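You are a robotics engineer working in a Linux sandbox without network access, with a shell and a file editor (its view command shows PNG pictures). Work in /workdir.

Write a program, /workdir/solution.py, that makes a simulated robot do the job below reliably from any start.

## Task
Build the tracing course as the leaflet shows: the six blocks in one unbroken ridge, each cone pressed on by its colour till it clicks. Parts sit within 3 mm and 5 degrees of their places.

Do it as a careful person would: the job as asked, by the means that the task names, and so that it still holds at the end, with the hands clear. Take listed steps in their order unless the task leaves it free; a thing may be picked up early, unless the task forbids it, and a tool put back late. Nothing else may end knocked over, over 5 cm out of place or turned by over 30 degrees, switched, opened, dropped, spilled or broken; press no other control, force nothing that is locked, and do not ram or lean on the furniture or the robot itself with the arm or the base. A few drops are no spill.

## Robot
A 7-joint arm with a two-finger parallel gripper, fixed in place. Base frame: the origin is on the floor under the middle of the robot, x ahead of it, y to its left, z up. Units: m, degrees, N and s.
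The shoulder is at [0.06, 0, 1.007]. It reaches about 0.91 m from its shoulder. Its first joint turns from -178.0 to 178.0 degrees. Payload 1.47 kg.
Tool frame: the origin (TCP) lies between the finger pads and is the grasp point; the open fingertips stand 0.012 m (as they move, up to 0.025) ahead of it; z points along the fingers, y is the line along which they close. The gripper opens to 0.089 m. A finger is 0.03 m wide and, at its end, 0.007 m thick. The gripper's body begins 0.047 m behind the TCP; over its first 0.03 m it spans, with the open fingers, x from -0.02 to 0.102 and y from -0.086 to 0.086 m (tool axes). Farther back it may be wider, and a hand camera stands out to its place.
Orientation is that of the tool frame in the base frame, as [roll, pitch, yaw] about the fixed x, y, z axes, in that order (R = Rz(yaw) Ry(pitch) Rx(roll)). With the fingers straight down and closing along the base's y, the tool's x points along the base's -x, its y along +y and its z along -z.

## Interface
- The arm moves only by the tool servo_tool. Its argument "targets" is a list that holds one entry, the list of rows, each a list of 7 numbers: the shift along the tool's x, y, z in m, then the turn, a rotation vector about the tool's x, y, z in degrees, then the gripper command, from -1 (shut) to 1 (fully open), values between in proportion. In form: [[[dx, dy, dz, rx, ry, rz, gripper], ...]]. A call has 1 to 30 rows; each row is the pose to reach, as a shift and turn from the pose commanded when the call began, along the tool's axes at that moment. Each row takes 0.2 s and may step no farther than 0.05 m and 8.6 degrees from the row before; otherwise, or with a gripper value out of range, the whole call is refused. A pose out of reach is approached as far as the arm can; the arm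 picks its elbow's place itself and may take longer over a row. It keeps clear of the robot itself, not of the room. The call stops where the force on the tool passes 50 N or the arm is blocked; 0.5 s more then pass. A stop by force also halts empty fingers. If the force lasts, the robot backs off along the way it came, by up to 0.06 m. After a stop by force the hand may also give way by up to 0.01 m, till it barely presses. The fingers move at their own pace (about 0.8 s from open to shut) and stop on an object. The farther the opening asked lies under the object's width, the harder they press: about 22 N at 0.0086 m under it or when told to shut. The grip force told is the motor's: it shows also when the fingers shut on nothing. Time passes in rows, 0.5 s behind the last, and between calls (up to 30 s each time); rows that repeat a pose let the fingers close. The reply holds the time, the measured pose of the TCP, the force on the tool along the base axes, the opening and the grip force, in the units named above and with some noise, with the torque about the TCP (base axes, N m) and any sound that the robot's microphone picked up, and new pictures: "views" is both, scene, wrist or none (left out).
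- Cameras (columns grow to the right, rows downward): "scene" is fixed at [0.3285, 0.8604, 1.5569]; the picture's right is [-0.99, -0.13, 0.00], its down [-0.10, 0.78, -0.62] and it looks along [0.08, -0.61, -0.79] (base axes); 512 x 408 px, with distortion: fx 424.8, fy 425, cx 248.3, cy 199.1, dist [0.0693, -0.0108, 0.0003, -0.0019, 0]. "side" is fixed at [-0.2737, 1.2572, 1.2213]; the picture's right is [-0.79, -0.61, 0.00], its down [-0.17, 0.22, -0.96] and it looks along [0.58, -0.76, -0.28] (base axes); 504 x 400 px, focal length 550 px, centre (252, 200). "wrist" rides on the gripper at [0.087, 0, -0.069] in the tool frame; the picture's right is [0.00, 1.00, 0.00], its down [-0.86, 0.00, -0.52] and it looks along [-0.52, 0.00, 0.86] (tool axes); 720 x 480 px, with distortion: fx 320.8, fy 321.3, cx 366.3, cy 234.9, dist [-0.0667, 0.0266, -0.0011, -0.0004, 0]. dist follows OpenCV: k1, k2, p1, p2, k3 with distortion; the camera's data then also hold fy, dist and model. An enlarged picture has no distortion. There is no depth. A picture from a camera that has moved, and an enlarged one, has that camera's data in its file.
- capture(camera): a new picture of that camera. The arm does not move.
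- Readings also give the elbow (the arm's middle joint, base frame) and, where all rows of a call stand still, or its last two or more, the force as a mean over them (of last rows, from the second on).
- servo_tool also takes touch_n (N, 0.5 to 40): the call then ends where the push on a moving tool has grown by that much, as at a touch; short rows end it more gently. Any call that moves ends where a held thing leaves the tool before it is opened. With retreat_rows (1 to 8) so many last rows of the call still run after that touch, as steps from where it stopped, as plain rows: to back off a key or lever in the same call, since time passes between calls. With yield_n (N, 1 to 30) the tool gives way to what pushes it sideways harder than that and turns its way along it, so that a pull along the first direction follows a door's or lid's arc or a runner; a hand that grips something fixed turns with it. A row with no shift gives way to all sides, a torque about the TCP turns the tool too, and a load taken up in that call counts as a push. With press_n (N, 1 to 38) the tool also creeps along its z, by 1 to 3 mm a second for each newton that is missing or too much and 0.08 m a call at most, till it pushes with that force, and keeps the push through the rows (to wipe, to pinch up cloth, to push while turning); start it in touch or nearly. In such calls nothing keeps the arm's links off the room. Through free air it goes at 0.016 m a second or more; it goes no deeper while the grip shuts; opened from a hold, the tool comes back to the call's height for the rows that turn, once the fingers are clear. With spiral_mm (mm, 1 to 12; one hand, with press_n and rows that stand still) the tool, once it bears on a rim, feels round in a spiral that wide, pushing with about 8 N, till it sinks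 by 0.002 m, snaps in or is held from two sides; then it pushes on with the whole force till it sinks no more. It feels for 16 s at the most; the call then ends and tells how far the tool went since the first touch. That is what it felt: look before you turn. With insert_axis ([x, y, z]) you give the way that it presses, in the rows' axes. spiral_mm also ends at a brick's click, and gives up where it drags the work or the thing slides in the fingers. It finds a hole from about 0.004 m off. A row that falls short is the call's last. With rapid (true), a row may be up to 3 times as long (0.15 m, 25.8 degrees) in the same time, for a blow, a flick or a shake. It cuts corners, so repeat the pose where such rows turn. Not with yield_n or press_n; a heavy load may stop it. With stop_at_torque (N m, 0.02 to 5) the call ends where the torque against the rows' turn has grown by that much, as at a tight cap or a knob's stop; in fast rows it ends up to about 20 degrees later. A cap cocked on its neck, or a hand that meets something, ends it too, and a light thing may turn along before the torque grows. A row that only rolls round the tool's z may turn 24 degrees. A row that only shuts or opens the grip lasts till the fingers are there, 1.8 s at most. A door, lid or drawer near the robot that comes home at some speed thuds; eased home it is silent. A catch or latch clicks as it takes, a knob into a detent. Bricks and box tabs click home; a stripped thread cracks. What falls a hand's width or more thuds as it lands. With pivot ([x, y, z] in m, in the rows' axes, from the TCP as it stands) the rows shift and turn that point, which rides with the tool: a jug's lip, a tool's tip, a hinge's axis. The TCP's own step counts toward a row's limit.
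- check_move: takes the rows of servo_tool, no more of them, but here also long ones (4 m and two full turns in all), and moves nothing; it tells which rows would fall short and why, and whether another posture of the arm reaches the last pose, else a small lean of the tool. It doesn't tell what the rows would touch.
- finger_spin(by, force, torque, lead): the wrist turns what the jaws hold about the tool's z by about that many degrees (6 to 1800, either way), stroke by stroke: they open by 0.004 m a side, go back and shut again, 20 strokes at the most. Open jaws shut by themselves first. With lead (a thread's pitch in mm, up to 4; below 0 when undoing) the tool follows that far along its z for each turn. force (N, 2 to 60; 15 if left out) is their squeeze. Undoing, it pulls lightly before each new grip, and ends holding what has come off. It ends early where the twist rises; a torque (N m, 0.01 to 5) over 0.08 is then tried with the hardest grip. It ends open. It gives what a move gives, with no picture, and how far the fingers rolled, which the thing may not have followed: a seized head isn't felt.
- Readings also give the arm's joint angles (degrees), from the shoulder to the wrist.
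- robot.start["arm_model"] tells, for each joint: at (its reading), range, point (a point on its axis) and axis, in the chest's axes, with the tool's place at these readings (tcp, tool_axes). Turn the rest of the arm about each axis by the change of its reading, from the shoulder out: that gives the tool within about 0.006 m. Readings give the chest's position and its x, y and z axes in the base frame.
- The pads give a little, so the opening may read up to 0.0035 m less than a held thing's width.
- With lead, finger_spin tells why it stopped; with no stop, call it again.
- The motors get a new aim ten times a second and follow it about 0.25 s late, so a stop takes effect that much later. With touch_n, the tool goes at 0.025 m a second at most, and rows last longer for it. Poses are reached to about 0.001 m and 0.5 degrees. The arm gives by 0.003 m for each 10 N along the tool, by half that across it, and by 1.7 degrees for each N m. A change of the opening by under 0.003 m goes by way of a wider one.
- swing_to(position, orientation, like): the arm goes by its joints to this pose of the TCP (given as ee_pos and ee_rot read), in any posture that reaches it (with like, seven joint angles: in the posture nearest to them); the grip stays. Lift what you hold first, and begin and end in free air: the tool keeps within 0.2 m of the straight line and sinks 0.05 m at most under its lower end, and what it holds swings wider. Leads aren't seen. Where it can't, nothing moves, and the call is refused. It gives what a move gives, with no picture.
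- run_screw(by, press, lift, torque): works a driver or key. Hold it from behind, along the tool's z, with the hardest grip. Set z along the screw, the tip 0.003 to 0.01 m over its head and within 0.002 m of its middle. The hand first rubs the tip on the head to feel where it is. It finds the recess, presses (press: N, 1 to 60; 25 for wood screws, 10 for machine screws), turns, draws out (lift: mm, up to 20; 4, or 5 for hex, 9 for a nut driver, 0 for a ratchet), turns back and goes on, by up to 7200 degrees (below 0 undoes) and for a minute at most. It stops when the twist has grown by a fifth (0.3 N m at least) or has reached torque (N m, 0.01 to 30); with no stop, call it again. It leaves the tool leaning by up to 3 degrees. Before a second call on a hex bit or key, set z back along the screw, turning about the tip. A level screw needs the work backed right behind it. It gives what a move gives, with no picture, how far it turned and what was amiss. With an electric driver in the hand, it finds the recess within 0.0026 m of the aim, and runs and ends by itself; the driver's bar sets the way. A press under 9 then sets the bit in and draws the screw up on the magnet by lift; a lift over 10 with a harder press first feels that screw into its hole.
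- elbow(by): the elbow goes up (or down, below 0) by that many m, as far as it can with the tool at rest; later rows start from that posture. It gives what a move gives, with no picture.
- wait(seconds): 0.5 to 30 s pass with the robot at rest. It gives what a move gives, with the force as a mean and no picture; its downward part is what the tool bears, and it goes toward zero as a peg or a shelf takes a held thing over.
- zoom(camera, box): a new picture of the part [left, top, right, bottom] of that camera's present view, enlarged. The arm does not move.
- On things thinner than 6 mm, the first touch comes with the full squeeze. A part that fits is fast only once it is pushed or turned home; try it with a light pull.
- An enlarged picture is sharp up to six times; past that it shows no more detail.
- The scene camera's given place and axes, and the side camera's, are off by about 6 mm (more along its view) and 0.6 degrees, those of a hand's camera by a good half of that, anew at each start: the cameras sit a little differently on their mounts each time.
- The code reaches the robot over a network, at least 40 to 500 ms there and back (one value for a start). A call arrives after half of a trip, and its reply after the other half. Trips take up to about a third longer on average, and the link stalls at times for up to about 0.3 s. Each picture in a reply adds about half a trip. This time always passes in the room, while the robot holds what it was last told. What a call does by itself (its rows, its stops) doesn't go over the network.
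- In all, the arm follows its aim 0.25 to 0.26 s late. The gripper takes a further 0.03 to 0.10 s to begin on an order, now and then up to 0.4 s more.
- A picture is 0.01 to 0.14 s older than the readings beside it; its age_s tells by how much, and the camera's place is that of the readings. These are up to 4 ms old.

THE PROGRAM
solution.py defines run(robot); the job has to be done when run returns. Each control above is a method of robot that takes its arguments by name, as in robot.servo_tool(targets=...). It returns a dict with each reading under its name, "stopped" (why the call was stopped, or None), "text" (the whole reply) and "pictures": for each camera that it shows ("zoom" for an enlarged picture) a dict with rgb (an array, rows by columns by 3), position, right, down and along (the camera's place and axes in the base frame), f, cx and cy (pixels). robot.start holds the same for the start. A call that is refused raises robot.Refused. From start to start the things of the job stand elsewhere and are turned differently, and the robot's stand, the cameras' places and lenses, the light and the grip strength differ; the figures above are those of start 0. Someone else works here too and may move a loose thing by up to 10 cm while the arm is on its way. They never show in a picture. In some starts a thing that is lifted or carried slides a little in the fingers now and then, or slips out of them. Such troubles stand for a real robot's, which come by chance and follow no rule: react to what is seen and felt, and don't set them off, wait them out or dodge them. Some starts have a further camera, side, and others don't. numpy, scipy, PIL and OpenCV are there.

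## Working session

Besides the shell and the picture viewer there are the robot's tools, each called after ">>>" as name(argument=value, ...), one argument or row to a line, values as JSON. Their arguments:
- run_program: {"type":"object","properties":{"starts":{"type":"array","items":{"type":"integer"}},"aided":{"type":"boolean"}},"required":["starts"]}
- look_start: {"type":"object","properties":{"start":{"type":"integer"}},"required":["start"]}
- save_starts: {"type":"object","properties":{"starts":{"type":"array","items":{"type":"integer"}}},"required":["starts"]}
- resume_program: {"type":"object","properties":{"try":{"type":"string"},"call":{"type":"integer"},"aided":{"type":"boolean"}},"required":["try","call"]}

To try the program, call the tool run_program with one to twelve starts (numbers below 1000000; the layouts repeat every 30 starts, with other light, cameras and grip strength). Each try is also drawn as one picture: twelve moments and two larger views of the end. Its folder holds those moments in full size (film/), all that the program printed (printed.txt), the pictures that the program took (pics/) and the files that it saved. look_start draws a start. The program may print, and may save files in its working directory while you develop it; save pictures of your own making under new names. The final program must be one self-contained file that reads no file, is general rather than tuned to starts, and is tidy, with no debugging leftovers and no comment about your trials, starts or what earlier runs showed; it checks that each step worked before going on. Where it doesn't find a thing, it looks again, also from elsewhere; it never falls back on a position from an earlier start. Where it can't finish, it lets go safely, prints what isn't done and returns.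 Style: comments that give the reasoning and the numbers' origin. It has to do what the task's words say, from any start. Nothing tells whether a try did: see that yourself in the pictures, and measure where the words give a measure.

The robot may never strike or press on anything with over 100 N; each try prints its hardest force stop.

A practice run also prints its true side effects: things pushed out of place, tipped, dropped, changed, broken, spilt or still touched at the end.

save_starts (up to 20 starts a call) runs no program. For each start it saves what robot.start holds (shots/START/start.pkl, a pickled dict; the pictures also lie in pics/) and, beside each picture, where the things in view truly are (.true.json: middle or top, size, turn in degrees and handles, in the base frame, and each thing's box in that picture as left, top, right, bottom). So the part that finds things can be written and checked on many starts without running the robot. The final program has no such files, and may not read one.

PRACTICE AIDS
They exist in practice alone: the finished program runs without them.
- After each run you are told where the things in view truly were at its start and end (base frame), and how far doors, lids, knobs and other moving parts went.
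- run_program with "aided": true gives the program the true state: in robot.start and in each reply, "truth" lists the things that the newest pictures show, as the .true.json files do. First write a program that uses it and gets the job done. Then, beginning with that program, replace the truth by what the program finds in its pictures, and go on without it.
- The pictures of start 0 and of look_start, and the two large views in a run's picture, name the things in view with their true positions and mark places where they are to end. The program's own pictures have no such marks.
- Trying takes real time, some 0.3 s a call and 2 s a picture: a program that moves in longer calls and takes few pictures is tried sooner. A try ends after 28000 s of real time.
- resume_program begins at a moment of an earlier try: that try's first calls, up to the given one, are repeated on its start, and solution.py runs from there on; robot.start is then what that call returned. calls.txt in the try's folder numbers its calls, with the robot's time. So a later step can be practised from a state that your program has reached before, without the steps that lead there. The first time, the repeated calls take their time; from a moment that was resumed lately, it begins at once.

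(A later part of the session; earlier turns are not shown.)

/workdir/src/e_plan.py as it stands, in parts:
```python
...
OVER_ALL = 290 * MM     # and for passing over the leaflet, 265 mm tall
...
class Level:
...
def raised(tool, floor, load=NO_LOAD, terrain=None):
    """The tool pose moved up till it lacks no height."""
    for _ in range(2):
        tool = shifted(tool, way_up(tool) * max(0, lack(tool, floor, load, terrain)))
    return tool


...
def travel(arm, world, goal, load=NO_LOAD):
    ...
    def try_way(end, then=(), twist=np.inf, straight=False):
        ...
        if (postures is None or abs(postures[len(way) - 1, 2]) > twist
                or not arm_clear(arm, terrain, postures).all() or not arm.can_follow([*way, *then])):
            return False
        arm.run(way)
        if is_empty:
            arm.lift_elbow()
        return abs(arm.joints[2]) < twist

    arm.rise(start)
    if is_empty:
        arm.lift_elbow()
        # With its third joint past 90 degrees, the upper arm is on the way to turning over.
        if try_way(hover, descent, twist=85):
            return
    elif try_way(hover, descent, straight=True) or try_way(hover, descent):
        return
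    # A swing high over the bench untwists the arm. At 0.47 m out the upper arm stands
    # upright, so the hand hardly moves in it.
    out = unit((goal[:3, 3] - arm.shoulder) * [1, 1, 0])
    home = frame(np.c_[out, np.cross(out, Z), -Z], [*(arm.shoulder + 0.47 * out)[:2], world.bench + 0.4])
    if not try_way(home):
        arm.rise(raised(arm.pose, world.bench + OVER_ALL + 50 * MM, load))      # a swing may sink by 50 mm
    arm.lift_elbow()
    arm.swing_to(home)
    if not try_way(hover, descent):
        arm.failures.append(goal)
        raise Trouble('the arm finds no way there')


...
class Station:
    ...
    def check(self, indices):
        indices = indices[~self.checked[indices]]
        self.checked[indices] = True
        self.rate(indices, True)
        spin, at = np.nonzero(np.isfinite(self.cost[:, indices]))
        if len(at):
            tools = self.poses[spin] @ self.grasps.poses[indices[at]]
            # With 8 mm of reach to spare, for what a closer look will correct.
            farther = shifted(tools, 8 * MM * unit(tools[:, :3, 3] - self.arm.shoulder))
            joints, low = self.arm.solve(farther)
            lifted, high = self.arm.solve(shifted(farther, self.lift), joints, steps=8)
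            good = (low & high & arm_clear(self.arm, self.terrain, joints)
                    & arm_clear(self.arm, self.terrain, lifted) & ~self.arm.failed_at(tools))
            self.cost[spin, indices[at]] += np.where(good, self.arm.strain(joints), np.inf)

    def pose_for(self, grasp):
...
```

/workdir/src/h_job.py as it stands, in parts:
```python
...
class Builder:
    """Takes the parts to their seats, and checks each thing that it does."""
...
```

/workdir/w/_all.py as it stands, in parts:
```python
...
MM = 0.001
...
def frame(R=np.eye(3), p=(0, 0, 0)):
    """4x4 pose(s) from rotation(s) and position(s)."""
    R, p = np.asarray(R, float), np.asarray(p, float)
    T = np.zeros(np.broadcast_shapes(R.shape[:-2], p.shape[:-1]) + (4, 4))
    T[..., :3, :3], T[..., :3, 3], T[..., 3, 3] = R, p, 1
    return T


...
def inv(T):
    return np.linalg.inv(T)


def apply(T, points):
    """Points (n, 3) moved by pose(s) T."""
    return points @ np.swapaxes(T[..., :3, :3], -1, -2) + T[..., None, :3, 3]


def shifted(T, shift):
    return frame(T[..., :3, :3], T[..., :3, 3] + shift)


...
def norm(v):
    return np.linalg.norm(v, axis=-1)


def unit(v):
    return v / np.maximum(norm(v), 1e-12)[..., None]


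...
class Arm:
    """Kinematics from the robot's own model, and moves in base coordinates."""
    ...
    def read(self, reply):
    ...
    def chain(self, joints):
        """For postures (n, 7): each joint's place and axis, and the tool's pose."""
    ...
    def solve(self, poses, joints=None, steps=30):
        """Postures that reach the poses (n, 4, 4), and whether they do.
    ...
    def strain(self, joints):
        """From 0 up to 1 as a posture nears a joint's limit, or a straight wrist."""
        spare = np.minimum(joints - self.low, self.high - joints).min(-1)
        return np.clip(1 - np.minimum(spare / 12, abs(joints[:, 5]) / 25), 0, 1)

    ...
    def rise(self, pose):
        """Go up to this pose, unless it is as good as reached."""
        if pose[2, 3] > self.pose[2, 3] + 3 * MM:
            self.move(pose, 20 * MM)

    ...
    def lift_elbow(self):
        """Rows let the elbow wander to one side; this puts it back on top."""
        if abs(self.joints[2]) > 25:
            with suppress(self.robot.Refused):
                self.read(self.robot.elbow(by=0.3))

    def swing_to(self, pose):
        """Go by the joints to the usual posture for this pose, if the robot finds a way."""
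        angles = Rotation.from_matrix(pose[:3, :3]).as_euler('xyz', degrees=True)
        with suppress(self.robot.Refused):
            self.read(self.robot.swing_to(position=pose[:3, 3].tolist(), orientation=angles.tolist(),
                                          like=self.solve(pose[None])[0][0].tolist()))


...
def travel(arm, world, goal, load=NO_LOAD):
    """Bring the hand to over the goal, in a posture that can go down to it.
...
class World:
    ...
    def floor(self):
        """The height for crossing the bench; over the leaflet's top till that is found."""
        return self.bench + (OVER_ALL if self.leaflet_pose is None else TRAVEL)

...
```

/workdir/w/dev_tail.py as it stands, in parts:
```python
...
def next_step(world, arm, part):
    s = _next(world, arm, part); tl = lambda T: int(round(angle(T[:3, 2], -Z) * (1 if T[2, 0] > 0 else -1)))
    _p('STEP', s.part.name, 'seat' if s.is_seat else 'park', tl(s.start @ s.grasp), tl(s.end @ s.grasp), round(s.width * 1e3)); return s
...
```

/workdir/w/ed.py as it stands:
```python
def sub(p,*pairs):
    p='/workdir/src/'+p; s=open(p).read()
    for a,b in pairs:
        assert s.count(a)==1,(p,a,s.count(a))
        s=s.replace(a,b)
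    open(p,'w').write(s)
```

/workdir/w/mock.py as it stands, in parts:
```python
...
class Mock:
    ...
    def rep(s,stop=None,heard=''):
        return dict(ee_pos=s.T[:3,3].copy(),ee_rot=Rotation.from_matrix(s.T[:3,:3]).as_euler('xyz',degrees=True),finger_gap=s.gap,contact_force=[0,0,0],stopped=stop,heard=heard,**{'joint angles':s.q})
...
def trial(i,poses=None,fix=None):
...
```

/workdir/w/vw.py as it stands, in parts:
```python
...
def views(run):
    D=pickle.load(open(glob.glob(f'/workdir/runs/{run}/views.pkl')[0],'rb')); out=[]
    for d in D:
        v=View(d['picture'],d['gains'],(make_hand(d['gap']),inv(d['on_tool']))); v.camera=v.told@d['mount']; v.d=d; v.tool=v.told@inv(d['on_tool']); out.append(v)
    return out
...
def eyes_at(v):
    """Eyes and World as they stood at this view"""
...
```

```bash
cd /workdir/w && awk '$1>=118 && $1<=190' ../runs/021_start47/log.txt | sed -e 's/  */ /g' -e 's/array//g' -e 's/F \[[^]]*\]//' | cut -c1-220; grep -l "finds no way" ../runs/*/log.txt | xargs grep -c "finds no way"
```

```text
 119.3 #57 servo 5 {'touch_n': 4} [ 359.2 -327.9 815.8]  gap 0.022 q [-56 10 9 132 -6 40 -43] L 10 0 miss [-0.2 0.1 -0.4] 0.3 
 119.3 view 11
 119.3 judge arch block 55 1.54
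 119.3 held (([0. , 0. , 0.1]), ([0. , 0.2, 0.1]), 'err [-0.1 -1.1 -1.1] tilt 3/3')
 119.3 judge base 2 0.38
 119.3 base [-0.3 -0. 1. ] [ 0. -0. -0.1]
 123.4 #59 servo 18 {'touch_n': 3} [ 355.6 -328.4 802.9]  gap 0.022 q [-61 12 13 132 -7 38 -43] stopped in row 15: the force on the tool changed by as much as was ask 
 123.4 insert True rel [ 0.1 -0.3 1.4] [ 0.2 -0.3 -0.1]
 124.7 #60 servo 2 [ 355.6 -328.5 803. ]  gap 0.032 q [-61 12 13 132 -7 38 -43] L 0 0 miss [ 0. -0.1 0.1] 0.0 
 126.2 #61 servo 5 [ 355.7 -328.6 864.6]  gap 0.032 q [-61 4 13 130 -4 48 -46] L 62 0 miss [ 0.1 0. -0.3] 0.0 
 126.2 view 12
 126.2 judge base 2 0.54
 126.2 base [ 0.4 -0.1 0.1] [ 0.1 -0.1 -0. ]
 126.2 judge arch block 1 1.20
 126.2 confirm arch block moved [ 0.2 -0.3 1.5] [-0.1 -1.5 -0.1] err [ 0.6 -1.5 -2. ] tilt 1/1
 126.2 STEP step block seat 0 -2 22
 130.9 #64 servo 13 [ 477.1 -265.3 863.5]  gap 0.032 q [-43 12 11 120 -3 48 62] L 137 93 miss [-0.1 -0.5 -0.7] 0.1 
 130.9 view 13
 130.9 judge step block 1 0.94
 130.9 confirm step block moved [-0.8 1.2 -0.4] [ 0.2 -0.1 -0.3] err [-0.4 0.4 -1.1] tilt 0/0
 133.6 #66 servo 9 {'touch_n': 4} [ 476.3 -263.1 830.5]  gap 0.032 q [-42 15 10 122 -4 43 62] L 34 0 miss [0. 0.6 0.7] 0.4 
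 135.8 #67 servo 8 {'touch_n': 4} [ 476.5 -263.6 802.5]  gap 0.032 q [-45 19 12 123 -6 39 64] L 29 0 miss [0.2 0.1 0.7] 0.3 
 137.5 #68 servo 5 {'touch_n': 4} [ 475.9 -264.3 791.1]  gap 0.032 q [-44 20 12 123 -6 37 64] L 11 0 miss [-0.4 -0.6 -0.7] 0.3 
 138.7 #69 servo 2 [ 476.1 -264.4 791.5]  gap 0.0219 q [-44 20 12 123 -7 37 65] L 0 0 miss [ 0.2 -0.1 0.4] 0.5 
 140.1 #70 servo 3 [ 475.6 -262.5 811.8]  gap 0.0219 q [-44 18 12 123 -6 40 64] L 21 0 miss [-0.5 1.9 -0.4] 0.0 
 143.7 #72 servo 14 [ 395.1 -330.1 878.7]  gap 0.0219 q [-60 8 16 123 -5 51 -42] L 124 93 miss [ 1.1 -1.7 0.6] 0.2 
 143.7 view 14
 143.7 judge step block 55 1.11
 143.7 held (([-0.6, 1. , 0.4]), ([0.1, 0.3, 0.2]), 'err [-0.9 -1.3 -2.1] tilt 2/2')
 143.7 judge base 2 0.25
 143.7 base [-0.9 -0. 0.4] [ 0.1 -0. 0. ]
 146.8 #74 servo 8 {'touch_n': 4} [ 396.9 -326.9 852.2]  gap 0.0219 q [-59 11 16 124 -6 48 -41] L 25 1 miss [-0.6 0.5 -1.4] 0.5 
 149.0 #75 servo 8 {'touch_n': 4} [ 396.8 -327.3 825.3]  gap 0.0219 q [-62 14 19 126 -10 44 -38] L 27 0 miss [-0.7 0.1 -0.3] 0.4 
 150.4 #76 servo 4 {'touch_n': 4} [ 398.3 -327.8 816.6]  gap 0.0219 q [-62 15 19 125 -10 43 -37] L 10 0 miss [ 0.8 -0.4 1. ] 0.3 
 150.4 view 15
 150.4 judge step block 55 1.14
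 150.4 held (([-0.1, -0. , 0.1]), ([-0. , 0.1, 0. ]), 'err [-1.1 -0.9 -1.2] tilt 3/3')
 150.4 judge base 2 0.34
 150.4 base [-0. -0. 0.] [-0. -0. -0.]
 152.9 #78 servo 19 {'touch_n': 3} [ 394. -328. 810.9]  gap 0.0219 q [-62 15 18 126 -10 41 -37] stopped in row 7: the force on the tool changed by as much as was aske 
 155.9 #79 servo 3 {'press_n': 4, 'spiral_mm': 3} [ 394.5 -327.7 803. ]  gap 0.0219 q [-62 16 18 126 -11 40 -37] stopped in row 3: it sank and bears again, or is held from two sides; 
 155.9 insert True rel [ 0.6 -0.4 1.7] [-0. -0.1 -0.1]
 157.2 #80 servo 2 [ 394.5 -327.7 802.9]  gap 0.0323 q [-62 16 18 126 -11 40 -37] L 0 0 miss [ 0. 0. -0.1] 0.0 
 158.8 #81 servo 5 [ 395. -325.8 865.5]  gap 0.0323 q [-62 9 19 124 -6 50 -40] L 62 0 miss [0.5 1.9 0.6] 0.1 
 158.8 view 16
 158.8 judge base 2 0.50
 158.8 base [-0. 0. 0.] [-0. -0. 0.]
 158.8 judge step block 1 0.86
 158.8 confirm step block moved [ 0.5 -0.4 1. ] [-0.3 0.3 -0.4] err [ 0.5 -0.8 -0.9] tilt 1/1
 158.8 STEP hollow block park 50 -40 34
 164.1 #83 servo 2 [ 394.8 -325.8 865.3]  gap 0.0447 q [-62 9 19 124 -6 50 -40] L 0 0 miss [-0.2 0. -0.2] 0.1 
 168.1 #85 servo 15 [ 106.8 -547.5 866.7]  gap 0.0447 q [-107 63 21 47 14 111 -137] L 363 69 miss [-0.1 -1.1 -0.3] 0.3 
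 168.1 view 17
 168.1 judge hollow block 1 0.78
 168.1 confirm hollow block moved [ 1.3 -1. 0.6] [-0.2 1. 0. ] err [ 1. -0. 1.4] tilt 89/90
 171.7 #87 servo 14 {'touch_n': 4} [ 109. -548.5 809.7]  gap 0.0447 q [-106 67 20 47 12 107 -139] L 57 1 miss [ 0.2 -1. -0.4] 0.5 
 173.9 #88 servo 8 {'touch_n': 4} [ 108.4 -546.6 782.9]  gap 0.0447 q [-106 67 20 51 12 102 -141] L 28 0 miss [-0.2 0.7 0.8] 0.4 
 175.5 #89 servo 5 {'touch_n': 4} [ 108.5 -548.6 771.5]  gap 0.0447 q [-106 70 19 48 11 103 -140] L 11 0 miss [-0.1 -1.3 -0.6] 0.3 
 176.9 #90 servo 2 [ 108.4 -548.3 771.2]  gap 0.0344 q [-106 71 19 47 12 103 -140] L 0 0 miss [-0.1 0.3 -0.3] 0.5 
 178.4 #91 servo 2 [ 108.7 -548.4 789.5]  gap 0.0344 q [-106 69 20 48 12 105 -140] L 19 0 miss [ 0.1 0.1 -0.3] 0.0 
 181.3 #92 servo 18 [ 112.3 -546.9 959.9]  gap 0.0344 q [-103 67 23 24 15 128 -128] L 320 0 miss [ 0.7 4.2 -149.9] 0.4 
 181.3 TROUBLE the arm finds no way there
 182.7 #93 servo 9 [ 112.3 -545.3 968.1]  gap 0.0344 q [-103 67 24 22 14 129 -127] L 150 0 miss [ -1.1 2.6 -141.8] 0.4 
 182.7 TROUBLE the arm finds no way there
 189.4 #94 servo 30 {'touch_n': 2} [ 111.7 -546.1 937.8]  gap 0.0344 q [-106 62 24 37 13 120 -131] L 30 0 miss [-0.6 -0.8 -0.4] 0.2 
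../runs/014_start12/log.txt:128
../runs/017_start16/log.txt:1
../runs/021_start46/log.txt:1
../runs/021_start47/log.txt:2
```

```bash
cd /workdir/w && cat mock.py t14.py
```

```text
from lib import *
import lib
R=pickle.load(open('parts.pkl','rb')); F=pickle.load(open('fine.pkl','rb'))
class Mock:
    class Refused(Exception): pass
    def __init__(s,i):
        s.start=pickle.load(open(f'/workdir/shots/{i}/start.pkl','rb')); s.k=Arm(s,lambda x:0); s.q=s.k.joints.copy(); s.T=s.k.pose.copy(); s.gap=.089; s.swings=0; s.rows=0; s.calls=0; s.low=1
        s.k.low=s.k.low-3; s.k.high=s.k.high+3; s.width=0
    def rep(s,stop=None,heard=''):
        return dict(ee_pos=s.T[:3,3].copy(),ee_rot=Rotation.from_matrix(s.T[:3,:3]).as_euler('xyz',degrees=True),finger_gap=s.gap,contact_force=[0,0,0],stopped=stop,heard=heard,**{'joint angles':s.q})
    def servo_tool(s,targets,**o):
        r=np.array(targets[0]); assert len(r)<=30; s.rows+=len(r); s.calls+=1
        P=s.T@frame(rot(r[:,3:6]),r[:,:3]); prev=np.vstack([np.zeros(7),r[:-1]])
        assert norm(r[:,:3]-prev[:,:3]).max()<=.05, 'shift'
        st=norm(rotvec(rot(r[:,3:6])@np.swapaxes(rot(prev[:,3:6]),1,2))).max(); assert st<=8.6,st
        s.vec=max(getattr(s,'vec',0),norm(r[:,3:6]-prev[:,3:6]).max())
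        g=(r[-1,6]+1)/2*.089; s.gap=g if g>0 else (s.b.step.width if s.b.step and s.T[2,3]<.86 or s.b.held is not None else 0)
        if o.get('touch_n')==2: P=P[:5]
        for T in P:
            q=s.k.follow([T],s.q)
            if q is None: return s.rep('fell short')
            s.q=q[0]; s.T=T
        if o.get('touch_n')==2: return s.rep('touch')
        return s.rep(None,"snap" if o.get("press_n") else "")
    def check_move(s,targets): return {}
    def elbow(s,by):
        q,ok=s.k.solve(s.T[None]); s.lifts=getattr(s,'lifts',0)+1
        if ok[0] and abs(s.q[2])<90 and abs(q[0,1])>4 and abs(q[0,6]-s.q[6])<120: s.q=q[0]
        return s.rep()
    def swing_to(s,position,orientation,like):
        s.swings+=1; s.ls=getattr(s,'ls',0)+(s.b.held is not None); s.T=frame(Rotation.from_euler('xyz',orientation,degrees=True).as_matrix(),position); s.q=np.array(like); return s.rep()
    def capture(s,camera): return {'pictures':{camera:s.start['pictures'][camera]}}
def trial(i,poses=None,fix=None):
    m=Mock(i); b=Builder(m); m.b=b; w=b.world; e=b.eyes; log=[]
    P=fix or F[i][1]; truth=poses or {p.name:R[i][p.name][0] for p in w.parts}
    e.find_kit=lambda: P[0][:3,3]
    def lf(views,mid): w.board_pose,w.base_pose,w.leaflet_pose=P; w.bench=P[0][2,3]-BOARD_THICK; log.append(f'[{len(views)}]')
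    def lp(views):
        for p in w.parts:
            if p not in w.poses: w.note(p,truth[p.name])
    e.locate_fixtures=lf; e.locate_parts=lp; e.view=lambda p: None
    e.confirm=lambda part,pose,view: pose; e.check_clear=lambda *a: None; e.held_pose=lambda p,g,v: g; e.base_pose=lambda v,h,p: w.base_pose
    def ns(world,arm,part):
        s=NS(world,arm,part); tl=lambda T: int(round(angle(T[:3,2],-Z)*(1 if T[2,0]>0 else -1))); a,c=tl(s.start@s.grasp),tl(s.end@s.grasp)
        if not s.is_seat or abs(a)>12 or abs(c)>12: log.append(f"{s.part.name.split()[0]}{'' if s.is_seat else '~'}({a},{c}{',X' if s.width>.03 else ''})")
        return s
    lib.next_step=ns; import functools
    t=time.time(); ok=False
    for _ in range(6):
        try:
            if b.build(): ok=True; break
        except Trouble as tr:
            log.append(f'<<{tr}>>')
            with suppress(Trouble): b.recover()
    print(i,'OK' if ok else 'FAIL',' '.join(log),'swings',m.swings,'loaded',getattr(m,'ls',0),'lifts',getattr(m,'lifts',0),'rows',m.rows,'calls',m.calls,'vec %.1f'%m.vec,'t %.0f'%(time.time()-t),flush=True)
NS=next_step
if __name__=='__main__':
    for i in list(map(int,sys.argv[1:])) or range(30): trial(i)
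from mock import *
import lib
def follow(self,path,joints):
    ps=[]
    for k,pose in enumerate(path):
        found,reached=self.solve(pose[None],joints[None],steps=6)
        if not reached[0] or abs(found[0]-joints).max()>40:
            print('   follow fails',k,len(path),'reached',reached[0],joints.round(),found[0].round(),pose[:3,3],'goal',path[-1][:3,3],self.solve(path[-1][None])[0].round()); return None
        joints=found[0]; ps.append(joints)
    return np.array(ps)
Arm.follow=follow
ac=lib.arm_clear
def arm_clear(arm,t,q):
    r=ac(arm,t,q)
    if not r.all() and sys._getframe(1).f_code.co_name=='try_way': print('   not clear',np.flatnonzero(~r),len(q),q[~r][0].round(),arm.chain(q[~r][:1])[2][0,:3,3],arm.solve(arm.chain(q[~r][:1])[2])[0].round())
    return r
lib.arm_clear=arm_clear
for i in map(int,sys.argv[1:]): trial(i)
```

```bash
cd /workdir/w && export OMP_NUM_THREADS=1 OPENBLAS_NUM_THREADS=1 && sed -i 's/e.base_pose=lambda v,h,p: w.base_pose/e.base_pose=lambda v,h,p,g: w.base_pose/' mock.py && cat > t33.py <<'E'
from mock import *
from vw import views, eyes_at
import lib
def follow(self,path,joints):
    ps=[]
    for k,pose in enumerate(path):
        found,reached=self.solve(pose[None],joints[None],steps=6)
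        if not reached[0] or abs(found[0]-joints).max()>40:
            print('   follow fails',k,len(path),'reached',reached[0],joints.round(),found[0].round(),pose[:3,3],'goal',path[-1][:3,3],self.solve(path[-1][None])[0].round())
            print(np.array(ps)[::3].round()); return None
        joints=found[0]; ps.append(joints)
    return np.array(ps)
Arm.follow=follow
ac=lib.arm_clear
def arm_clear(arm,t,q):
    r=ac(arm,t,q)
    if not r.all() and sys._getframe(1).f_code.co_name=='try_way': print('   not clear',np.flatnonzero(~r),len(q),q[~r][0].round(),arm.chain(q[~r][:1])[2][0,:3,3],arm.solve(arm.chain(q[~r][:1])[2])[0].round())
    return r
lib.arm_clear=arm_clear
run,vi,name=sys.argv[1],int(sys.argv[2]),sys.argv[3]; q=np.array(eval(sys.argv[4]),float)
v=views(run)[vi]; e,w,P=eyes_at(v)
m=Mock(int(run.split('start')[1])%30); b=Builder(m); m.b=b; b.world=w; arm=b.arm
s=next_step(w,arm,P[name]); b.step=s; print(s.is_seat,(s.start@s.grasp)[:3,3],(s.end@s.grasp)[:3,3],arm.solve(np.array([s.start@s.grasp,s.end@s.grasp]))[0].round())
m.q=arm.solve((s.start@s.grasp)[None],q[None])[0][0]; m.T=s.start@s.grasp; arm.read(m.rep()); print(m.q.round())
b.held=inv(s.grasp); del w.poses[s.part]
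travel(arm,w,s.end@s.grasp,apply(b.held,s.part.corners)); print('ok',m.q.round(),m.rows,m.swings)
E
python3 t33.py 021_start47 17 "hollow block" "[-106,71,19,47,12,103,-140]" 2>&1 | tail -60; grep -B12 "finds no way" ../runs/021_start46/log.txt | sed -e 's/  */ /g' -e 's/array//g' -e 's/F \[[^]]*\]//' | cut -c1-200;  grep -B14 "finds no way" ../runs/017_start16/log.txt | sed -e 's/  */ /g' -e 's/array//g' -e 's/F \[[^]]*\]//' | cut -c1-200
```

```text
False [ 0.1069 -0.5464  0.771 ] [ 0.3304 -0.4446  0.7868] [[-100.   69.    5.   48.   23.  105. -146.]
 [ -55.   59.   -1.   59.   -6.  102.  -10.]]
[-106.   70.   19.   49.   12.  103. -141.]
   follow fails 9 28 reached False [ -98.   62.   18.   33.   12.  125. -114.] [ -96.   61.   20.   33.   10.  126. -107.] [ 0.1532 -0.5285  0.9561] goal [ 0.3304 -0.4446  0.7868] [[-55.  59.  -1.  59.  -6. 102. -10.]]
[[-106.   66.   20.   49.   13.  106. -140.]
 [-106.   63.   21.   47.   14.  111. -137.]
 [-104.   61.   20.   41.   14.  118. -128.]]
   follow fails 9 27 reached False [ -99.   62.   19.   33.   13.  124. -117.] [ -98.   61.   21.   33.   11.  125. -110.] [ 0.1521 -0.5316  0.9569] goal [ 0.3304 -0.4446  0.7868] [[-55.  59.  -1.  59.  -6. 102. -10.]]
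[[-106.   66.   20.   49.   13.  106. -140.]
 [-106.   63.   21.   47.   14.  111. -137.]
 [-104.   61.   21.   41.   14.  118. -128.]]
   follow fails 4 23 reached False [-58.  31.   1.  53.  -3. 114.  -5.] [-56.  48.  -1.  33.  -5. 131.  -9.] [ 0.3363 -0.4536  1.0799] goal [ 0.3304 -0.4446  0.7868] [[-55.  59.  -1.  59.  -6. 102. -10.]]
[[-58.   9.   0.  78.  -1.  98.  -1.]
 [-58.  31.   1.  53.  -3. 114.  -5.]]
Traceback (most recent call last):
  File "/workdir/w/t33.py", line 26, in <module>
    travel(arm,w,s.end@s.grasp,apply(b.held,s.part.corners)); print('ok',m.q.round(),m.rows,m.swings)
    ~~~~~~^^^^^^^^^^^^^^^^^^^^^^^^^^^^^^^^^^^^^^^^^^^^^^^^^^
  File "/workdir/w/_all.py", line 1248, in travel
    raise Trouble('the arm finds no way there')
lib.Trouble: the arm finds no way there
 66.8 survey hollow block False err [0.6 0.6 1.8] tilt 90/90
 66.8 survey peak block False err [0.3 0.5 0.7] tilt 0/0
 66.8 survey wave block False err [0.8 0.3 1.3] tilt 0/0
 66.8 survey green cone False err [-0.1 0.8 0.8] tilt 0/0
 66.8 survey red cone False err [0.5 1. 0.6] tilt 0/0
 66.8 STEP ramp block park -30 60 22
 75.4 #30 servo 2 [573.6 186. 880.2]  gap 0.0317 q [ -7 22 30 106 -12 55 -99] L 0 0 miss [0. 0. 0.] 0.0 
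 76.6 #31 elbow 0 {'by': 0.3} [573.6 186. 880.2]  gap 0.0317 q [ -7 22 30 106 -12 55 -99] 
 80.0 #33 servo 13 [ 402.7 322.2 1142.1]  gap 0.0317 q [13 0 30 88 0 92 0] L 341 84 miss [0.1 0.3 0.4] 0.3 
 80.8 #34 elbow 0 {'by': 0.3} [ 402.9 322.1 1142. ]  gap 0.0317 q [13 0 30 88 0 92 0] 
 81.7 #35 elbow 0 {'by': 0.3} [ 402.9 322.1 1142. ]  gap 0.0317 q [13 0 30 88 0 92 0] 
 83.1 #36 swing 0 [ 402.9 322.1 1142. ]  gap 0.0317 q [13 0 30 88 0 92 0] 
 83.1 TROUBLE the arm finds no way there
 73.5 view 7
 73.5 find 8 {'holl': (0.28, 0.8)} cpu 5
 73.5 survey ramp block False err [1. 0.4 1.1] tilt 90/90
 73.5 survey arch block False err [-0.6 1.1 0.3] tilt 0/0
 73.5 survey step block False err [-1. 0.2 1.6] tilt 90/90
 73.5 survey hollow block False err [0.8 1. 1.2] tilt 90/90
 73.5 survey peak block False err [-0.4 0.6 0.7] tilt 0/0
 73.5 survey wave block False err [0.5 1.2 0.6] tilt 0/0
 73.5 survey green cone False err [-1.5 1.8 0.5] tilt 0/0
 73.5 survey red cone False err [0.3 1. 0.3] tilt 0/0
 73.5 STEP ramp block park -30 60 22
 84.2 #30 servo 2 [574.7 187.6 881.1]  gap 0.0322 q [ 5 21 16 105 -6 55 -103] L 0 0 miss [-0.1 0.1 1.2] 0.0 
 88.1 #32 servo 13 [ 351.6 274.2 1140.2]  gap 0.0322 q [ 18 -15 21 103 6 91 -5] L 353 84 miss [-0.2 0.3 -1.2] 0.4 
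 89.4 #33 swing 0 [ 351.6 273.6 1141.8]  gap 0.0322 q [ 42 -13 1 102 0 91 0] 
 89.4 TROUBLE the arm finds no way there
```

```bash
cd /workdir/w && export OMP_NUM_THREADS=1 OPENBLAS_NUM_THREADS=1 && cat > e2.py <<'E'
from ed import sub
s=open('/workdir/src/e_plan.py').read()
old=s[s.index("    arm.rise(start)\n    if is_empty:"):s.index("    if not try_way(hover, descent):\n        arm.failures")]
new='''    # The way round leads by an upright pose 0.47 m out: there the upper arm stands
    # upright too, and the hand is well short of the leaflet.
    out = unit((goal[:3, 3] - arm.shoulder) * [1, 1, 0])
    home = frame(np.c_[out, np.cross(out, Z), -Z], [*(arm.shoulder + 0.47 * out)[:2], world.bench])
    arm.rise(start)
    if is_empty:
        arm.lift_elbow()
        # With its third joint past 90 degrees, the upper arm is on the way to turning over.
        if try_way(hover, descent, twist=85):
            return
        home = shifted(home, 0.4 * Z)       # a swing untwists the arm, but may sink by 50 mm
        if not try_way(home):
            arm.rise(raised(arm.pose, world.bench + OVER_ALL + 50 * MM))
        arm.lift_elbow()
        arm.swing_to(home)
    elif try_way(hover, descent, straight=True) or try_way(hover, descent):
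        return
    else:
        try_way(raised(home, floor, load, terrain))
'''
sub('e_plan.py',(old,new))
E
python3 e2.py; python3 t33.py 021_start47 17 "hollow block" "[-106,71,19,47,12,103,-140]" 2>&1 | tail -30; python3 t14.py 16
```

```text
False [ 0.1069 -0.5464  0.771 ] [ 0.3304 -0.4446  0.7868] [[-100.   69.    5.   48.   23.  105. -146.]
 [ -55.   59.   -1.   59.   -6.  102.  -10.]]
[-106.   70.   19.   49.   12.  103. -141.]
   follow fails 9 28 reached False [ -98.   62.   18.   33.   12.  125. -114.] [ -96.   61.   20.   33.   10.  126. -107.] [ 0.1532 -0.5285  0.9561] goal [ 0.3304 -0.4446  0.7868] [[-55.  59.  -1.  59.  -6. 102. -10.]]
[[-106.   66.   20.   49.   13.  106. -140.]
 [-106.   63.   21.   47.   14.  111. -137.]
 [-104.   61.   20.   41.   14.  118. -128.]]
   follow fails 9 27 reached False [ -99.   62.   19.   33.   13.  124. -117.] [ -98.   61.   21.   33.   11.  125. -110.] [ 0.1521 -0.5316  0.9569] goal [ 0.3304 -0.4446  0.7868] [[-55.  59.  -1.  59.  -6. 102. -10.]]
[[-106.   66.   20.   49.   13.  106. -140.]
 [-106.   63.   21.   47.   14.  111. -137.]
 [-104.   61.   21.   41.   14.  118. -128.]]
ok [-56.  57.   1.  59.  -8. 104.  -9.] 36 0
   follow fails 11 16 reached False [ 88. -62. -42. 177. -75.  59. -92.] [ 97. -66. -54. 177. -85.  66. -87.] [0.2643 0.1928 0.8507] goal [0.2643 0.1928 0.7758] [[  41.  -13.   -0.  170. -112.   14.  -45.]]
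   follow fails 22 27 reached False [ 88. -61. -42. 177. -75.  58. -92.] [ 97. -65. -54. 177. -85.  65. -87.] [0.2643 0.1928 0.8507] goal [0.2643 0.1928 0.7758] [[  41.  -13.   -0.  170. -112.   14.  -45.]]
   follow fails 7 12 reached False [  37.  -46.   17.  176.    1.   32. -145.] [  34.  -41.   21.  177.    3.   26. -145.] [0.2666 0.1934 0.85  ] goal [0.2666 0.1934 0.7744] [[ 19. -12.  15. 172. -75.   3. -86.]]
16 OK [5] ramp~(-30,60) <<the arm finds no way there>> [5] ramp~(-20,70) step~(0,0) step~(50,-40) hollow~(0,0,X) hollow~(-30,60,X) green(20,20) [5] swings 2 loaded 0 lifts 7 rows 1758 calls 202 vec 8.5 t 30
```

```bash
cd /workdir/w && export OMP_NUM_THREADS=1 OPENBLAS_NUM_THREADS=1 && cat > t34.py <<'E'
from mock import *
m=Mock(16); a=Arm(m,lambda x:0)
print(a.wrist_back,a.wrist_reach,a.low,a.high,a.points)
for q4 in (150,160,165,170,177):
  for q6 in (10,50,90):
    p,ax,T=a.chain(np.array([[0,-20,0,q4,0,q6,0.]])); wr=T[0,:3,3]-a.wrist_back*T[0,:3,2]; print(q4,q6,norm(wr-a.shoulder).round(3),end=' | ')
  print()
E
python3 t34.py
```

```text
0.24679909999985591 0.7247960346459723 [-171. -112. -171.   33. -171.  -91. -171.] [171. 114. 171. 177. 171. 174. 171.] [[ 0.0602  0.0001  1.0069]
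 [ 0.0602  0.0001  1.0069]
 [ 0.0406 -0.1858  1.2325]
 [ 0.0899 -0.1742  1.2464]
 [ 0.418  -0.0555  1.2851]
 [ 0.418  -0.0555  1.2851]
 [ 0.4856 -0.0207  1.1881]]
150 10 0.367 | 150 50 0.362 | 150 90 0.33 | 
160 10 0.317 | 160 50 0.311 | 160 90 0.278 | 
165 10 0.292 | 165 50 0.285 | 165 90 0.253 | 
170 10 0.266 | 170 50 0.259 | 170 90 0.227 | 
177 10 0.23 | 177 50 0.223 | 177 90 0.194 | 
```

```bash
cd /workdir/w && export OMP_NUM_THREADS=1 OPENBLAS_NUM_THREADS=1 && python3 - <<'E'
from ed import sub
sub('e_plan.py',("""            self.cost[spin, indices[at]] += np.where(good, self.arm.strain(joints), np.inf)
""","""            strain = self.arm.strain(joints) + self.arm.strain(lifted)
            self.cost[spin, indices[at]] += np.where(good, strain, np.inf)
"""))
E
(python3 mock.py $(seq 0 2 28) > m0.txt 2>&1 &) ; sleep 2; python3 mock.py $(seq 1 2 29) > m1.txt 2>&1; sleep 20; cat m0.txt m1.txt | sort -n
```

```text
0 OK [5] step~(-9,30) step(60,-30) [5] swings 0 loaded 0 lifts 4 rows 1210 calls 139 vec 8.2 t 17
1 OK [5] step~(10,10,X) step~(-40,50,X) [5] swings 0 loaded 0 lifts 11 rows 1296 calls 155 vec 8.3 t 20
2 OK [5] wave(20,19) red(20,19) [5] swings 0 loaded 0 lifts 13 rows 1096 calls 127 vec 8.0 t 14
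3 OK [5] green~(0,0) green(70,-20) [5] swings 0 loaded 0 lifts 4 rows 1213 calls 143 vec 8.1 t 16
4 OK [5] ramp~(-20,70,X) step~(-40,50,X) hollow(-23,0) [5] swings 0 loaded 0 lifts 2 rows 1305 calls 153 vec 8.5 t 18
5 OK [5] ramp~(-30,60,X) green~(30,30) green(70,-19) [5] swings 0 loaded 0 lifts 16 rows 1366 calls 155 vec 8.3 t 17
6 OK [5] ramp~(-30,60,X) step~(0,0,X) step~(-40,50,X) [5] swings 0 loaded 0 lifts 3 rows 1365 calls 164 vec 8.2 t 18
7 OK [5] peak(-23,-1) [5] swings 0 loaded 0 lifts 4 rows 1064 calls 128 vec 8.0 t 11
8 OK [5] wave~(10,10,X) wave~(60,-30,X) [5] swings 0 loaded 0 lifts 7 rows 1259 calls 154 vec 8.0 t 17
9 OK [5] peak(60,-30) [5] swings 0 loaded 0 lifts 9 rows 1034 calls 126 vec 8.5 t 11
10 OK [5] [5] swings 0 loaded 0 lifts 3 rows 1072 calls 123 vec 8.0 t 11
11 OK [5] hollow~(10,10,X) hollow~(-30,60,X) green(10,13) [5] swings 0 loaded 0 lifts 13 rows 1446 calls 158 vec 8.4 t 17
12 OK [5] step(20,20) green(20,20) [5] swings 0 loaded 0 lifts 10 rows 1082 calls 127 vec 8.0 t 10
13 OK [5] [5] swings 0 loaded 0 lifts 2 rows 1038 calls 126 vec 8.0 t 11
14 OK [5] [5] swings 0 loaded 0 lifts 6 rows 1065 calls 123 vec 8.0 t 12
15 OK [5] ramp(-40,-40) arch(-30,-30) step(-20,-20) hollow~(-30,60,X) green(30,30) [5] swings 0 loaded 0 lifts 7 rows 1286 calls 144 vec 8.4 t 15
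16 OK [5] ramp~(-30,60) <<the arm finds no way there>> [5] ramp~(-20,70) step~(0,0) step~(50,-40) hollow~(0,0,X) hollow~(-30,60,X) green(20,20) [5] swings 2 loaded 0 lifts 7 rows 1758 calls 202 vec 8.5 t 26
17 OK [5] hollow~(-40,50,X) [5] swings 0 loaded 0 lifts 3 rows 1134 calls 136 vec 8.0 t 14
18 OK [5] [5] swings 0 loaded 0 lifts 5 rows 1008 calls 122 vec 8.0 t 11
19 OK [5] red~(50,-40) [5] swings 0 loaded 0 lifts 14 rows 1231 calls 137 vec 8.0 t 13
20 OK [5] [5] swings 0 loaded 0 lifts 7 rows 982 calls 121 vec 8.0 t 11
21 OK [5] step~(-20,-20) step~(50,-40) green(20,19) [5] swings 2 loaded 0 lifts 6 rows 1248 calls 149 vec 8.0 t 16
22 OK [5] [5] swings 0 loaded 0 lifts 2 rows 1077 calls 127 vec 8.0 t 12
23 OK [5] ramp~(-20,-20,X) ramp(70,-19,X) hollow~(50,-40,X) [5] swings 0 loaded 0 lifts 4 rows 1251 calls 152 vec 8.5 t 17
24 OK [5] hollow~(37,-40) hollow~(-40,50) green(20,21) [5] swings 0 loaded 0 lifts 6 rows 1353 calls 154 vec 8.3 t 17
25 OK [5] wave~(0,0,X) wave~(60,-30,X) green~(60,30,X) green~(0,0) green(70,-20) [5] swings 0 loaded 0 lifts 10 rows 1530 calls 179 vec 8.5 t 25
26 OK [5] step~(-9,30) step(70,-21) hollow~(0,0) hollow(70,-21) green~(0,0) green(70,-19) red(60,-31) [5] swings 0 loaded 0 lifts 5 rows 1504 calls 171 vec 8.5 t 21
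27 OK [5] ramp~(-30,60,X) [5] swings 0 loaded 0 lifts 6 rows 1146 calls 140 vec 8.3 t 13
28 OK [5] wave~(10,10,X) wave~(60,-30,X) [5] swings 0 loaded 0 lifts 8 rows 1375 calls 158 vec 8.4 t 17
29 OK [5] red(60,-30) [5] swings 0 loaded 0 lifts 7 rows 1110 calls 128 vec 8.4 t 12
```

```bash
cd /workdir/w && export OMP_NUM_THREADS=1 OPENBLAS_NUM_THREADS=1 && cat > t35.py <<'E'
from mock import *
import mock
N=mock.NS
def ns(world,arm,part):
    s=N(world,arm,part)
    for T,P in ((s.start@s.grasp,s.start),(s.end@s.grasp,s.end)):
        f=shifted(T,8*MM*unit(T[:3,3]-arm.shoulder)); j,_=arm.solve(f[None]); l,_=arm.solve(shifted(f,Z*(world.floor()-apply(P,s.part.corners)[:,2].min()))[None],j,steps=8)
        if max(j[0,3],l[0,3])>150 or abs(j-l).max()>25: print('  ',s.part.name,j[0].round(),l[0].round(),arm.strain(j).round(2),arm.strain(l).round(2))
    return s
mock.NS=ns
for i in map(int,sys.argv[1:]): trial(i)
E
python3 t35.py 16 15 21 23 &  python3 t35.py 4 5 6 1; wait
```

```text
   ramp block [-80.  -0.   1. 157.  49.  26.  58.] [-82. -20.  -2. 156.  28.  44.  78.] [0.] [0.]
   red cone [-39.  -3.  -0. 158.   0.  25. 110.] [-39. -19.  -0. 154.   0.  45. 110.] [0.] [0.]
4 OK [5] ramp~(-20,70,X) step~(-40,50,X) hollow(-23,0) [5] swings 0 loaded 0 lifts 2 rows 1305 calls 153 vec 8.5 t 17
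   ramp block [  41.  -10.   -0.  168. -115.   14.  -41.] [ 73. -51. -28. 177. -65.  43. -97.] [0.43] [1.]
   ramp block [ 28.  -8.   6. 169. -85.   6. -77.] [  57.  -42.  -11.  174.  -33.   35. -122.] [0.78] [0.74]
16 OK [5] ramp~(-30,60) <<the arm finds no way there>> [5] ramp~(-20,70) step~(0,0) step~(50,-40) hollow~(0,0,X) hollow~(-30,60,X) green(20,20) [5] swings 2 loaded 0 lifts 7 rows 1758 calls 202 vec 8.5 t 28
   ramp block [-63.   7.   3. 149.  71.  29.  49.] [-64. -11.   0. 151.  48.  39.  73.] [0.] [0.]
   ramp block [-60.  43.   5. 155.  -8. -76.  -7.] [-61.  18.   6. 163.  -9. -61.  -3.] [0.] [0.]
5 OK [5] ramp~(-30,60,X) green~(30,30) green(70,-19) [5] swings 0 loaded 0 lifts 16 rows 1366 calls 155 vec 8.3 t 16
15 OK [5] ramp(-40,-40) arch(-30,-30) step(-20,-20) hollow~(-30,60,X) green(30,30) [5] swings 0 loaded 0 lifts 7 rows 1286 calls 144 vec 8.4 t 16
   ramp block [-89.   2.   1. 155.  57.  36.  40.] [-90. -17.  -2. 155.  39.  51.  60.] [0.] [0.]
6 OK [5] ramp~(-30,60,X) step~(0,0,X) step~(-40,50,X) [5] swings 0 loaded 0 lifts 3 rows 1365 calls 164 vec 8.2 t 19
   step block [ 61.  31.  -5. 157.   8. -57.   5.] [ 64.   7.  -7. 163.  14. -39.  -2.] [0.] [0.]
21 OK [5] step~(-20,-20) step~(50,-40) green(20,19) [5] swings 2 loaded 0 lifts 6 rows 1248 calls 149 vec 8.0 t 18
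   step block [ 53.   8.  -3. 147. -96.  29. -40.] [ 53.  -8.  -2. 151. -74.  32. -66.] [0.] [0.]
1 OK [5] step~(10,10,X) step~(-40,50,X) [5] swings 0 loaded 0 lifts 11 rows 1296 calls 155 vec 8.3 t 19
   ramp block [-67. -14.   1. 169. -13.  44. -17.] [-65. -34.   1. 163.  -8.  70. -22.] [0.32] [0.]
   arch block [ -93.   -1.    0.  151.    7.   30. -116.] [ -93.  -13.   -1.  146.    5.   47. -113.] [0.] [0.]
   step block [ -87.   -3.   -0.  153.    7.   30. -109.] [ -87.  -16.   -1.  149.    5.   47. -107.] [0.] [0.]
   hollow block [-78.  -5.   0. 155. -14.  28. -82.] [-78. -18.   1. 151.  -9.  45. -87.] [0.] [0.]
   peak block [-76.  -5.  -0. 155.   7.  29. -98.] [-76. -18.  -1. 151.   4.  46. -96.] [0.] [0.]
   wave block [-70.  -4.  -0. 155.   7.  27. -92.] [-70. -17.  -1. 151.   4.  44. -90.] [0.] [0.]
   red cone [-52. -15.  -1. 171.  13.  32.  34.] [-55. -37.  -1. 165.   7.  59.  39.] [0.5] [0.]
   red cone [-60.  -3.   0. 152. -13.  31. -65.] [-60. -14.   1. 149.  -9.  46. -69.] [0.] [0.]
23 OK [5] ramp~(-20,-20,X) ramp(70,-19,X) hollow~(50,-40,X) [5] swings 0 loaded 0 lifts 4 rows 1251 calls 152 vec 8.5 t 17
```

```bash
cd /workdir/w && export OMP_NUM_THREADS=1 OPENBLAS_NUM_THREADS=1 && python3 - <<'E'
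from ed import sub
sub('e_plan.py',("""            strain = self.arm.strain(joints) + self.arm.strain(lifted)
            self.cost[spin, indices[at]] += np.where(good, strain, np.inf)
""","""            good &= self.arm.strain(lifted) < 1
            self.cost[spin, indices[at]] += np.where(good, self.arm.strain(joints), np.inf)
"""))
E
python3 t35.py 16 & python3 mock.py 17 25 26; wait
```

```text
17 OK [5] hollow~(-40,50,X) [5] swings 0 loaded 0 lifts 2 rows 1154 calls 138 vec 8.0 t 16
   ramp block [ 28.  -8.   6. 169. -85.   6. -77.] [  57.  -42.  -11.  174.  -33.   35. -122.] [0.78] [0.74]
16 OK [5] ramp~(-20,70) step~(0,0) step~(50,-40) hollow~(0,0,X) hollow~(-30,60,X) green(20,20) [5] swings 0 loaded 0 lifts 7 rows 1643 calls 193 vec 8.5 t 25
25 OK [5] wave~(0,0,X) wave~(60,-30,X) green~(60,30,X) green~(0,0) green(70,-20) [5] swings 0 loaded 0 lifts 10 rows 1530 calls 179 vec 8.5 t 25
26 OK [5] step~(-9,30) step(70,-21) hollow~(0,0) hollow(70,-21) green~(0,0) green(70,-19) red(60,-31) [5] swings 0 loaded 0 lifts 5 rows 1503 calls 171 vec 8.5 t 20
```

```bash
cd /workdir && cat src/c1_views.py; awk 'length>110 {print FILENAME": "FNR": "length}' src/*.py; python3 -m pyflakes --version; python3 -m pycodestyle --version
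```

```text
# ---------------------------------------------------------------- pictures

FAR_OUT = -1000.0       # the pixel of a point that is well out of view


def chroma(rgb):
    """log(R/G) and log(G/B): shade changes neither. The 4 tames the grain in the dark."""
    log = np.log(rgb + 4.0)
    return log[..., 0] - log[..., 1], log[..., 1] - log[..., 2]


def white_balance(rgb):
    """Gains that give the bench's wood the colour it has under neutral light."""
    u, v = chroma(rgb)
    wood = (u > 0) & (v > 0.15) & (abs(u + v - 0.75) < 0.45) & (rgb[..., 1] > 70)
    if wood.mean() < 0.02:
        return np.ones(3)
    return np.exp([0.2 - np.median(u[wood]), 0, np.median(v[wood]) - 0.37]) * (
        150 / np.median(rgb[wood][:, 1]))


class View:
    """A white-balanced picture, its colour masks and its camera."""

    def __init__(self, picture, gains, hand=None):
        self.rgb = (picture['rgb'] * gains).astype(np.float32)
        axes = np.transpose([picture['right'], picture['down'], picture['along']])
        self.told = frame(Rotation.from_matrix(axes).as_matrix(), picture['position'])
        self.camera = self.told     # calibration puts the true pose here
        self.f = np.array([picture['f'], picture.get('fy', picture['f'])])
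        self.centre = np.array([picture['cx'], picture['cy']])
        self.dist = picture.get('dist', np.zeros(5))
        self.size = np.array(self.rgb.shape[1::-1])
        self.hand = hand            # the hand's shape and its pose in the told camera's frame
        soft = cv2.GaussianBlur(self.rgb, (0, 0), 0.7)
        (u, v), light = chroma(soft), soft[..., 1]
        grey = (abs(u) < 0.25) & (abs(v) < 0.17)
        self.glare = picture['rgb'][..., 0] > 245       # red is clipped, so u tells nothing
        self.masks = {              # u + v is under 0.75 on wood and over 0.95 on a block
            'orange': (v > 0.53) & (self.glare | (u > 0.18) & (u + v > 0.83)),
            'green': (u < -0.27) & (v > 0.1),
            'red': (u > 0.55) & (v < 0.53),
            'wood': (abs(u - 0.2) < 0.13) & (abs(v - 0.37) < 0.15),
            'blue': grey & (u < -0.07) & (light > 95),
            'dark': grey & (u > -0.09) & (light < 125),
            'white': grey & (u > -0.03) & (light > 130)}
        # Surely a part: the board's brown side in shade reaches a u + v of 1.
        self.vivid = (self.masks['orange'] & (u + v > 1.1)) | self.masks['green'] | self.masks['red']

    def local(self, points):
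        return (points - self.camera[:3, 3]) @ self.camera[:3, :3]

    def project(self, points):
        """Pixels of points (..., 3). The lens model holds to 60 degrees off the axis."""
        q = self.local(points)
        xy = q[..., :2] / np.maximum(q[..., 2:], 1e-4)
        r2 = np.sum(xy ** 2, -1, keepdims=True)
        k1, k2, p1, p2 = self.dist[:4]
        p = np.array([p2, p1])
        bent = xy * (1 + k1 * r2 + k2 * r2 ** 2 + 2 * xy @ p[:, None]) + r2 * p
        return np.where(r2 < 3, bent * self.f + self.centre, FAR_OUT)

    def contains(self, pixels, margin=0):
        return np.all((pixels >= margin) & (pixels <= self.size - 1 - margin), -1)

    def cover(self, things, grow=0):
        """Mask of the pixels that these (shape, pose) pairs cover."""
        mask = np.zeros(self.size[::-1], np.uint8)
        for shape, pose in things:
            for corners in shape.pieces:
                points = apply(pose, corners)
                pixels = self.project(points)
                if (pixels == FAR_OUT).any():       # cut off at the rim of the view
                    pixels = self.project(np.linspace(points, points[:, None], 12).reshape(-1, 3))
                    pixels = pixels[pixels[:, 0] != FAR_OUT]
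                if len(pixels) > 2:
                    hull = cv2.convexHull(np.int32(np.round(pixels * 16)))
                    cv2.fillConvexPoly(mask, hull, 1, shift=4)
        return cv2.dilate(mask, np.ones((2 * grow + 1,) * 2, np.uint8)) > 0

    def fingers(self):
        return [(self.hand[0], self.told @ self.hand[1])] if self.hand else []


def sample(image, pixels, border=0.0):
    """Bilinear values of an image at pixels (..., 2)."""
    count = pixels[..., 0].size
    padded = np.zeros((count // 1024 + 1, 1024, 2), np.float32)     # remap takes 2-d maps
    padded.reshape(-1, 2)[:count] = pixels.reshape(-1, 2)
    values = cv2.remap(image.astype(np.float32, copy=False), padded, None, cv2.INTER_LINEAR,
                       borderMode=cv2.BORDER_CONSTANT, borderValue=border)
    return values.reshape((-1,) + image.shape[2:])[:count].reshape(
        pixels.shape[:-1] + image.shape[2:])


class Plan:
    """The views' masks laid onto a level square and averaged, for finding flat things."""

    def __init__(self, views, middle, half, cell):
        ticks = np.arange(-half, half + cell / 2, cell)
        self.points = (grid(ticks, ticks, [0]) + middle).reshape(len(ticks), len(ticks), 3)
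        self.cell, self.maps, seen = cell, {}, 1e-3
        for view in views:
            pixels = view.project(self.points)
            clear = ~view.cover(view.fingers(), 12)
            seen = seen + sample(clear, pixels)
            for name, mask in view.masks.items():
                self.maps[name] = self.maps.get(name, 0) + sample(mask & clear, pixels)
        self.maps = {name: np.float32(total / seen) for name, total in self.maps.items()}

    def search(self, pattern, yaws):
        """The best pose and score of a pattern, a list of (weights by mask, points)."""
        reach = int(max(norm(points).max() for _, points in pattern) / self.cell) + 2
        layers = [sum(weight * self.maps[name] for name, weight in weights.items())
                  for weights, _ in pattern]
        best = None, -np.inf
        for yaw in yaws:
            score = 0
            for layer, (_, points) in zip(layers, pattern):
                cells = np.round(points @ rot(yaw * Z)[:2, :2].T / self.cell).astype(int) + reach
                kernel = np.zeros((2 * reach + 1,) * 2, np.float32)
                np.add.at(kernel, tuple(cells.T), 1 / len(cells))
                score = score + cv2.filter2D(layer, -1, kernel, borderType=cv2.BORDER_CONSTANT)
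            at = np.unravel_index(score.argmax(), score.shape)
            if score[at] > best[1]:
                best = flat(*self.points[at], yaw), float(score[at])
        return best


def area(length, width, x=0.0, y=0.0, rim=None):
    """Points that fill a rectangle or, with rim, a band that wide round it."""
    half = np.array([length, width]) / 2
    points = grid(*[np.arange(-h + MM, h, 2 * MM) for h in half + (rim or 0)])
    return (points[np.any(abs(points) > half, 1)] if rim else points) + [x, y]


def search_board(plan):
    """Blue-grey with wood all round; the floor, of like colour, has no such rim."""
    return plan.search([({'blue': 0.5, 'wood': -0.5}, area(BOARD_LENGTH, BOARD_WIDTH)),
                        ({'wood': 0.5}, area(BOARD_LENGTH, BOARD_WIDTH, rim=30 * MM))],
                       np.arange(0, 180, 4))


def search_base(plan):
    """A dark bar, maybe with blocks on, a green and a red patch, and no more dark round it."""
    return plan.search([({'dark': 0.6, 'orange': 0.3}, area(BASE_LENGTH, BASE_WIDTH)),
                        ({'dark': -0.6}, area(BASE_LENGTH, BASE_WIDTH, rim=16 * MM)),
                        ({'green': 0.2}, area(22 * MM, 14 * MM, -PIN_X, -22 * MM)),
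                        ({'red': 0.2}, area(22 * MM, 14 * MM, PIN_X, -22 * MM))],
                       np.arange(0, 360, 3))


def search_leaflet(plan, heading):
    """The sheet's foot: paper behind it, none before it, and wood past both ends.

    It faces whoever looks at the kit along heading; the bench's front edge, with the
    pale floor beyond it, would face the other way.
    """
    ends = [area(30 * MM, 30 * MM, side * (LEAFLET_WIDTH / 2 + 25 * MM)) for side in (-1, 1)]
    return plan.search([({'white': 0.6, 'wood': -0.3}, area(LEAFLET_WIDTH, 24 * MM, y=12 * MM)),
                        ({'white': -0.3, 'wood': 0.2}, area(LEAFLET_WIDTH, 24 * MM, y=-12 * MM)),
                        ({'wood': 0.1}, ends[0]), ({'wood': 0.1}, ends[1])],
                       heading - 90 + np.arange(-88, 90, 4))
src/g_look.py: 43: 111
python3.13: No module named pyflakes
python3.13: No module named pycodestyle
```

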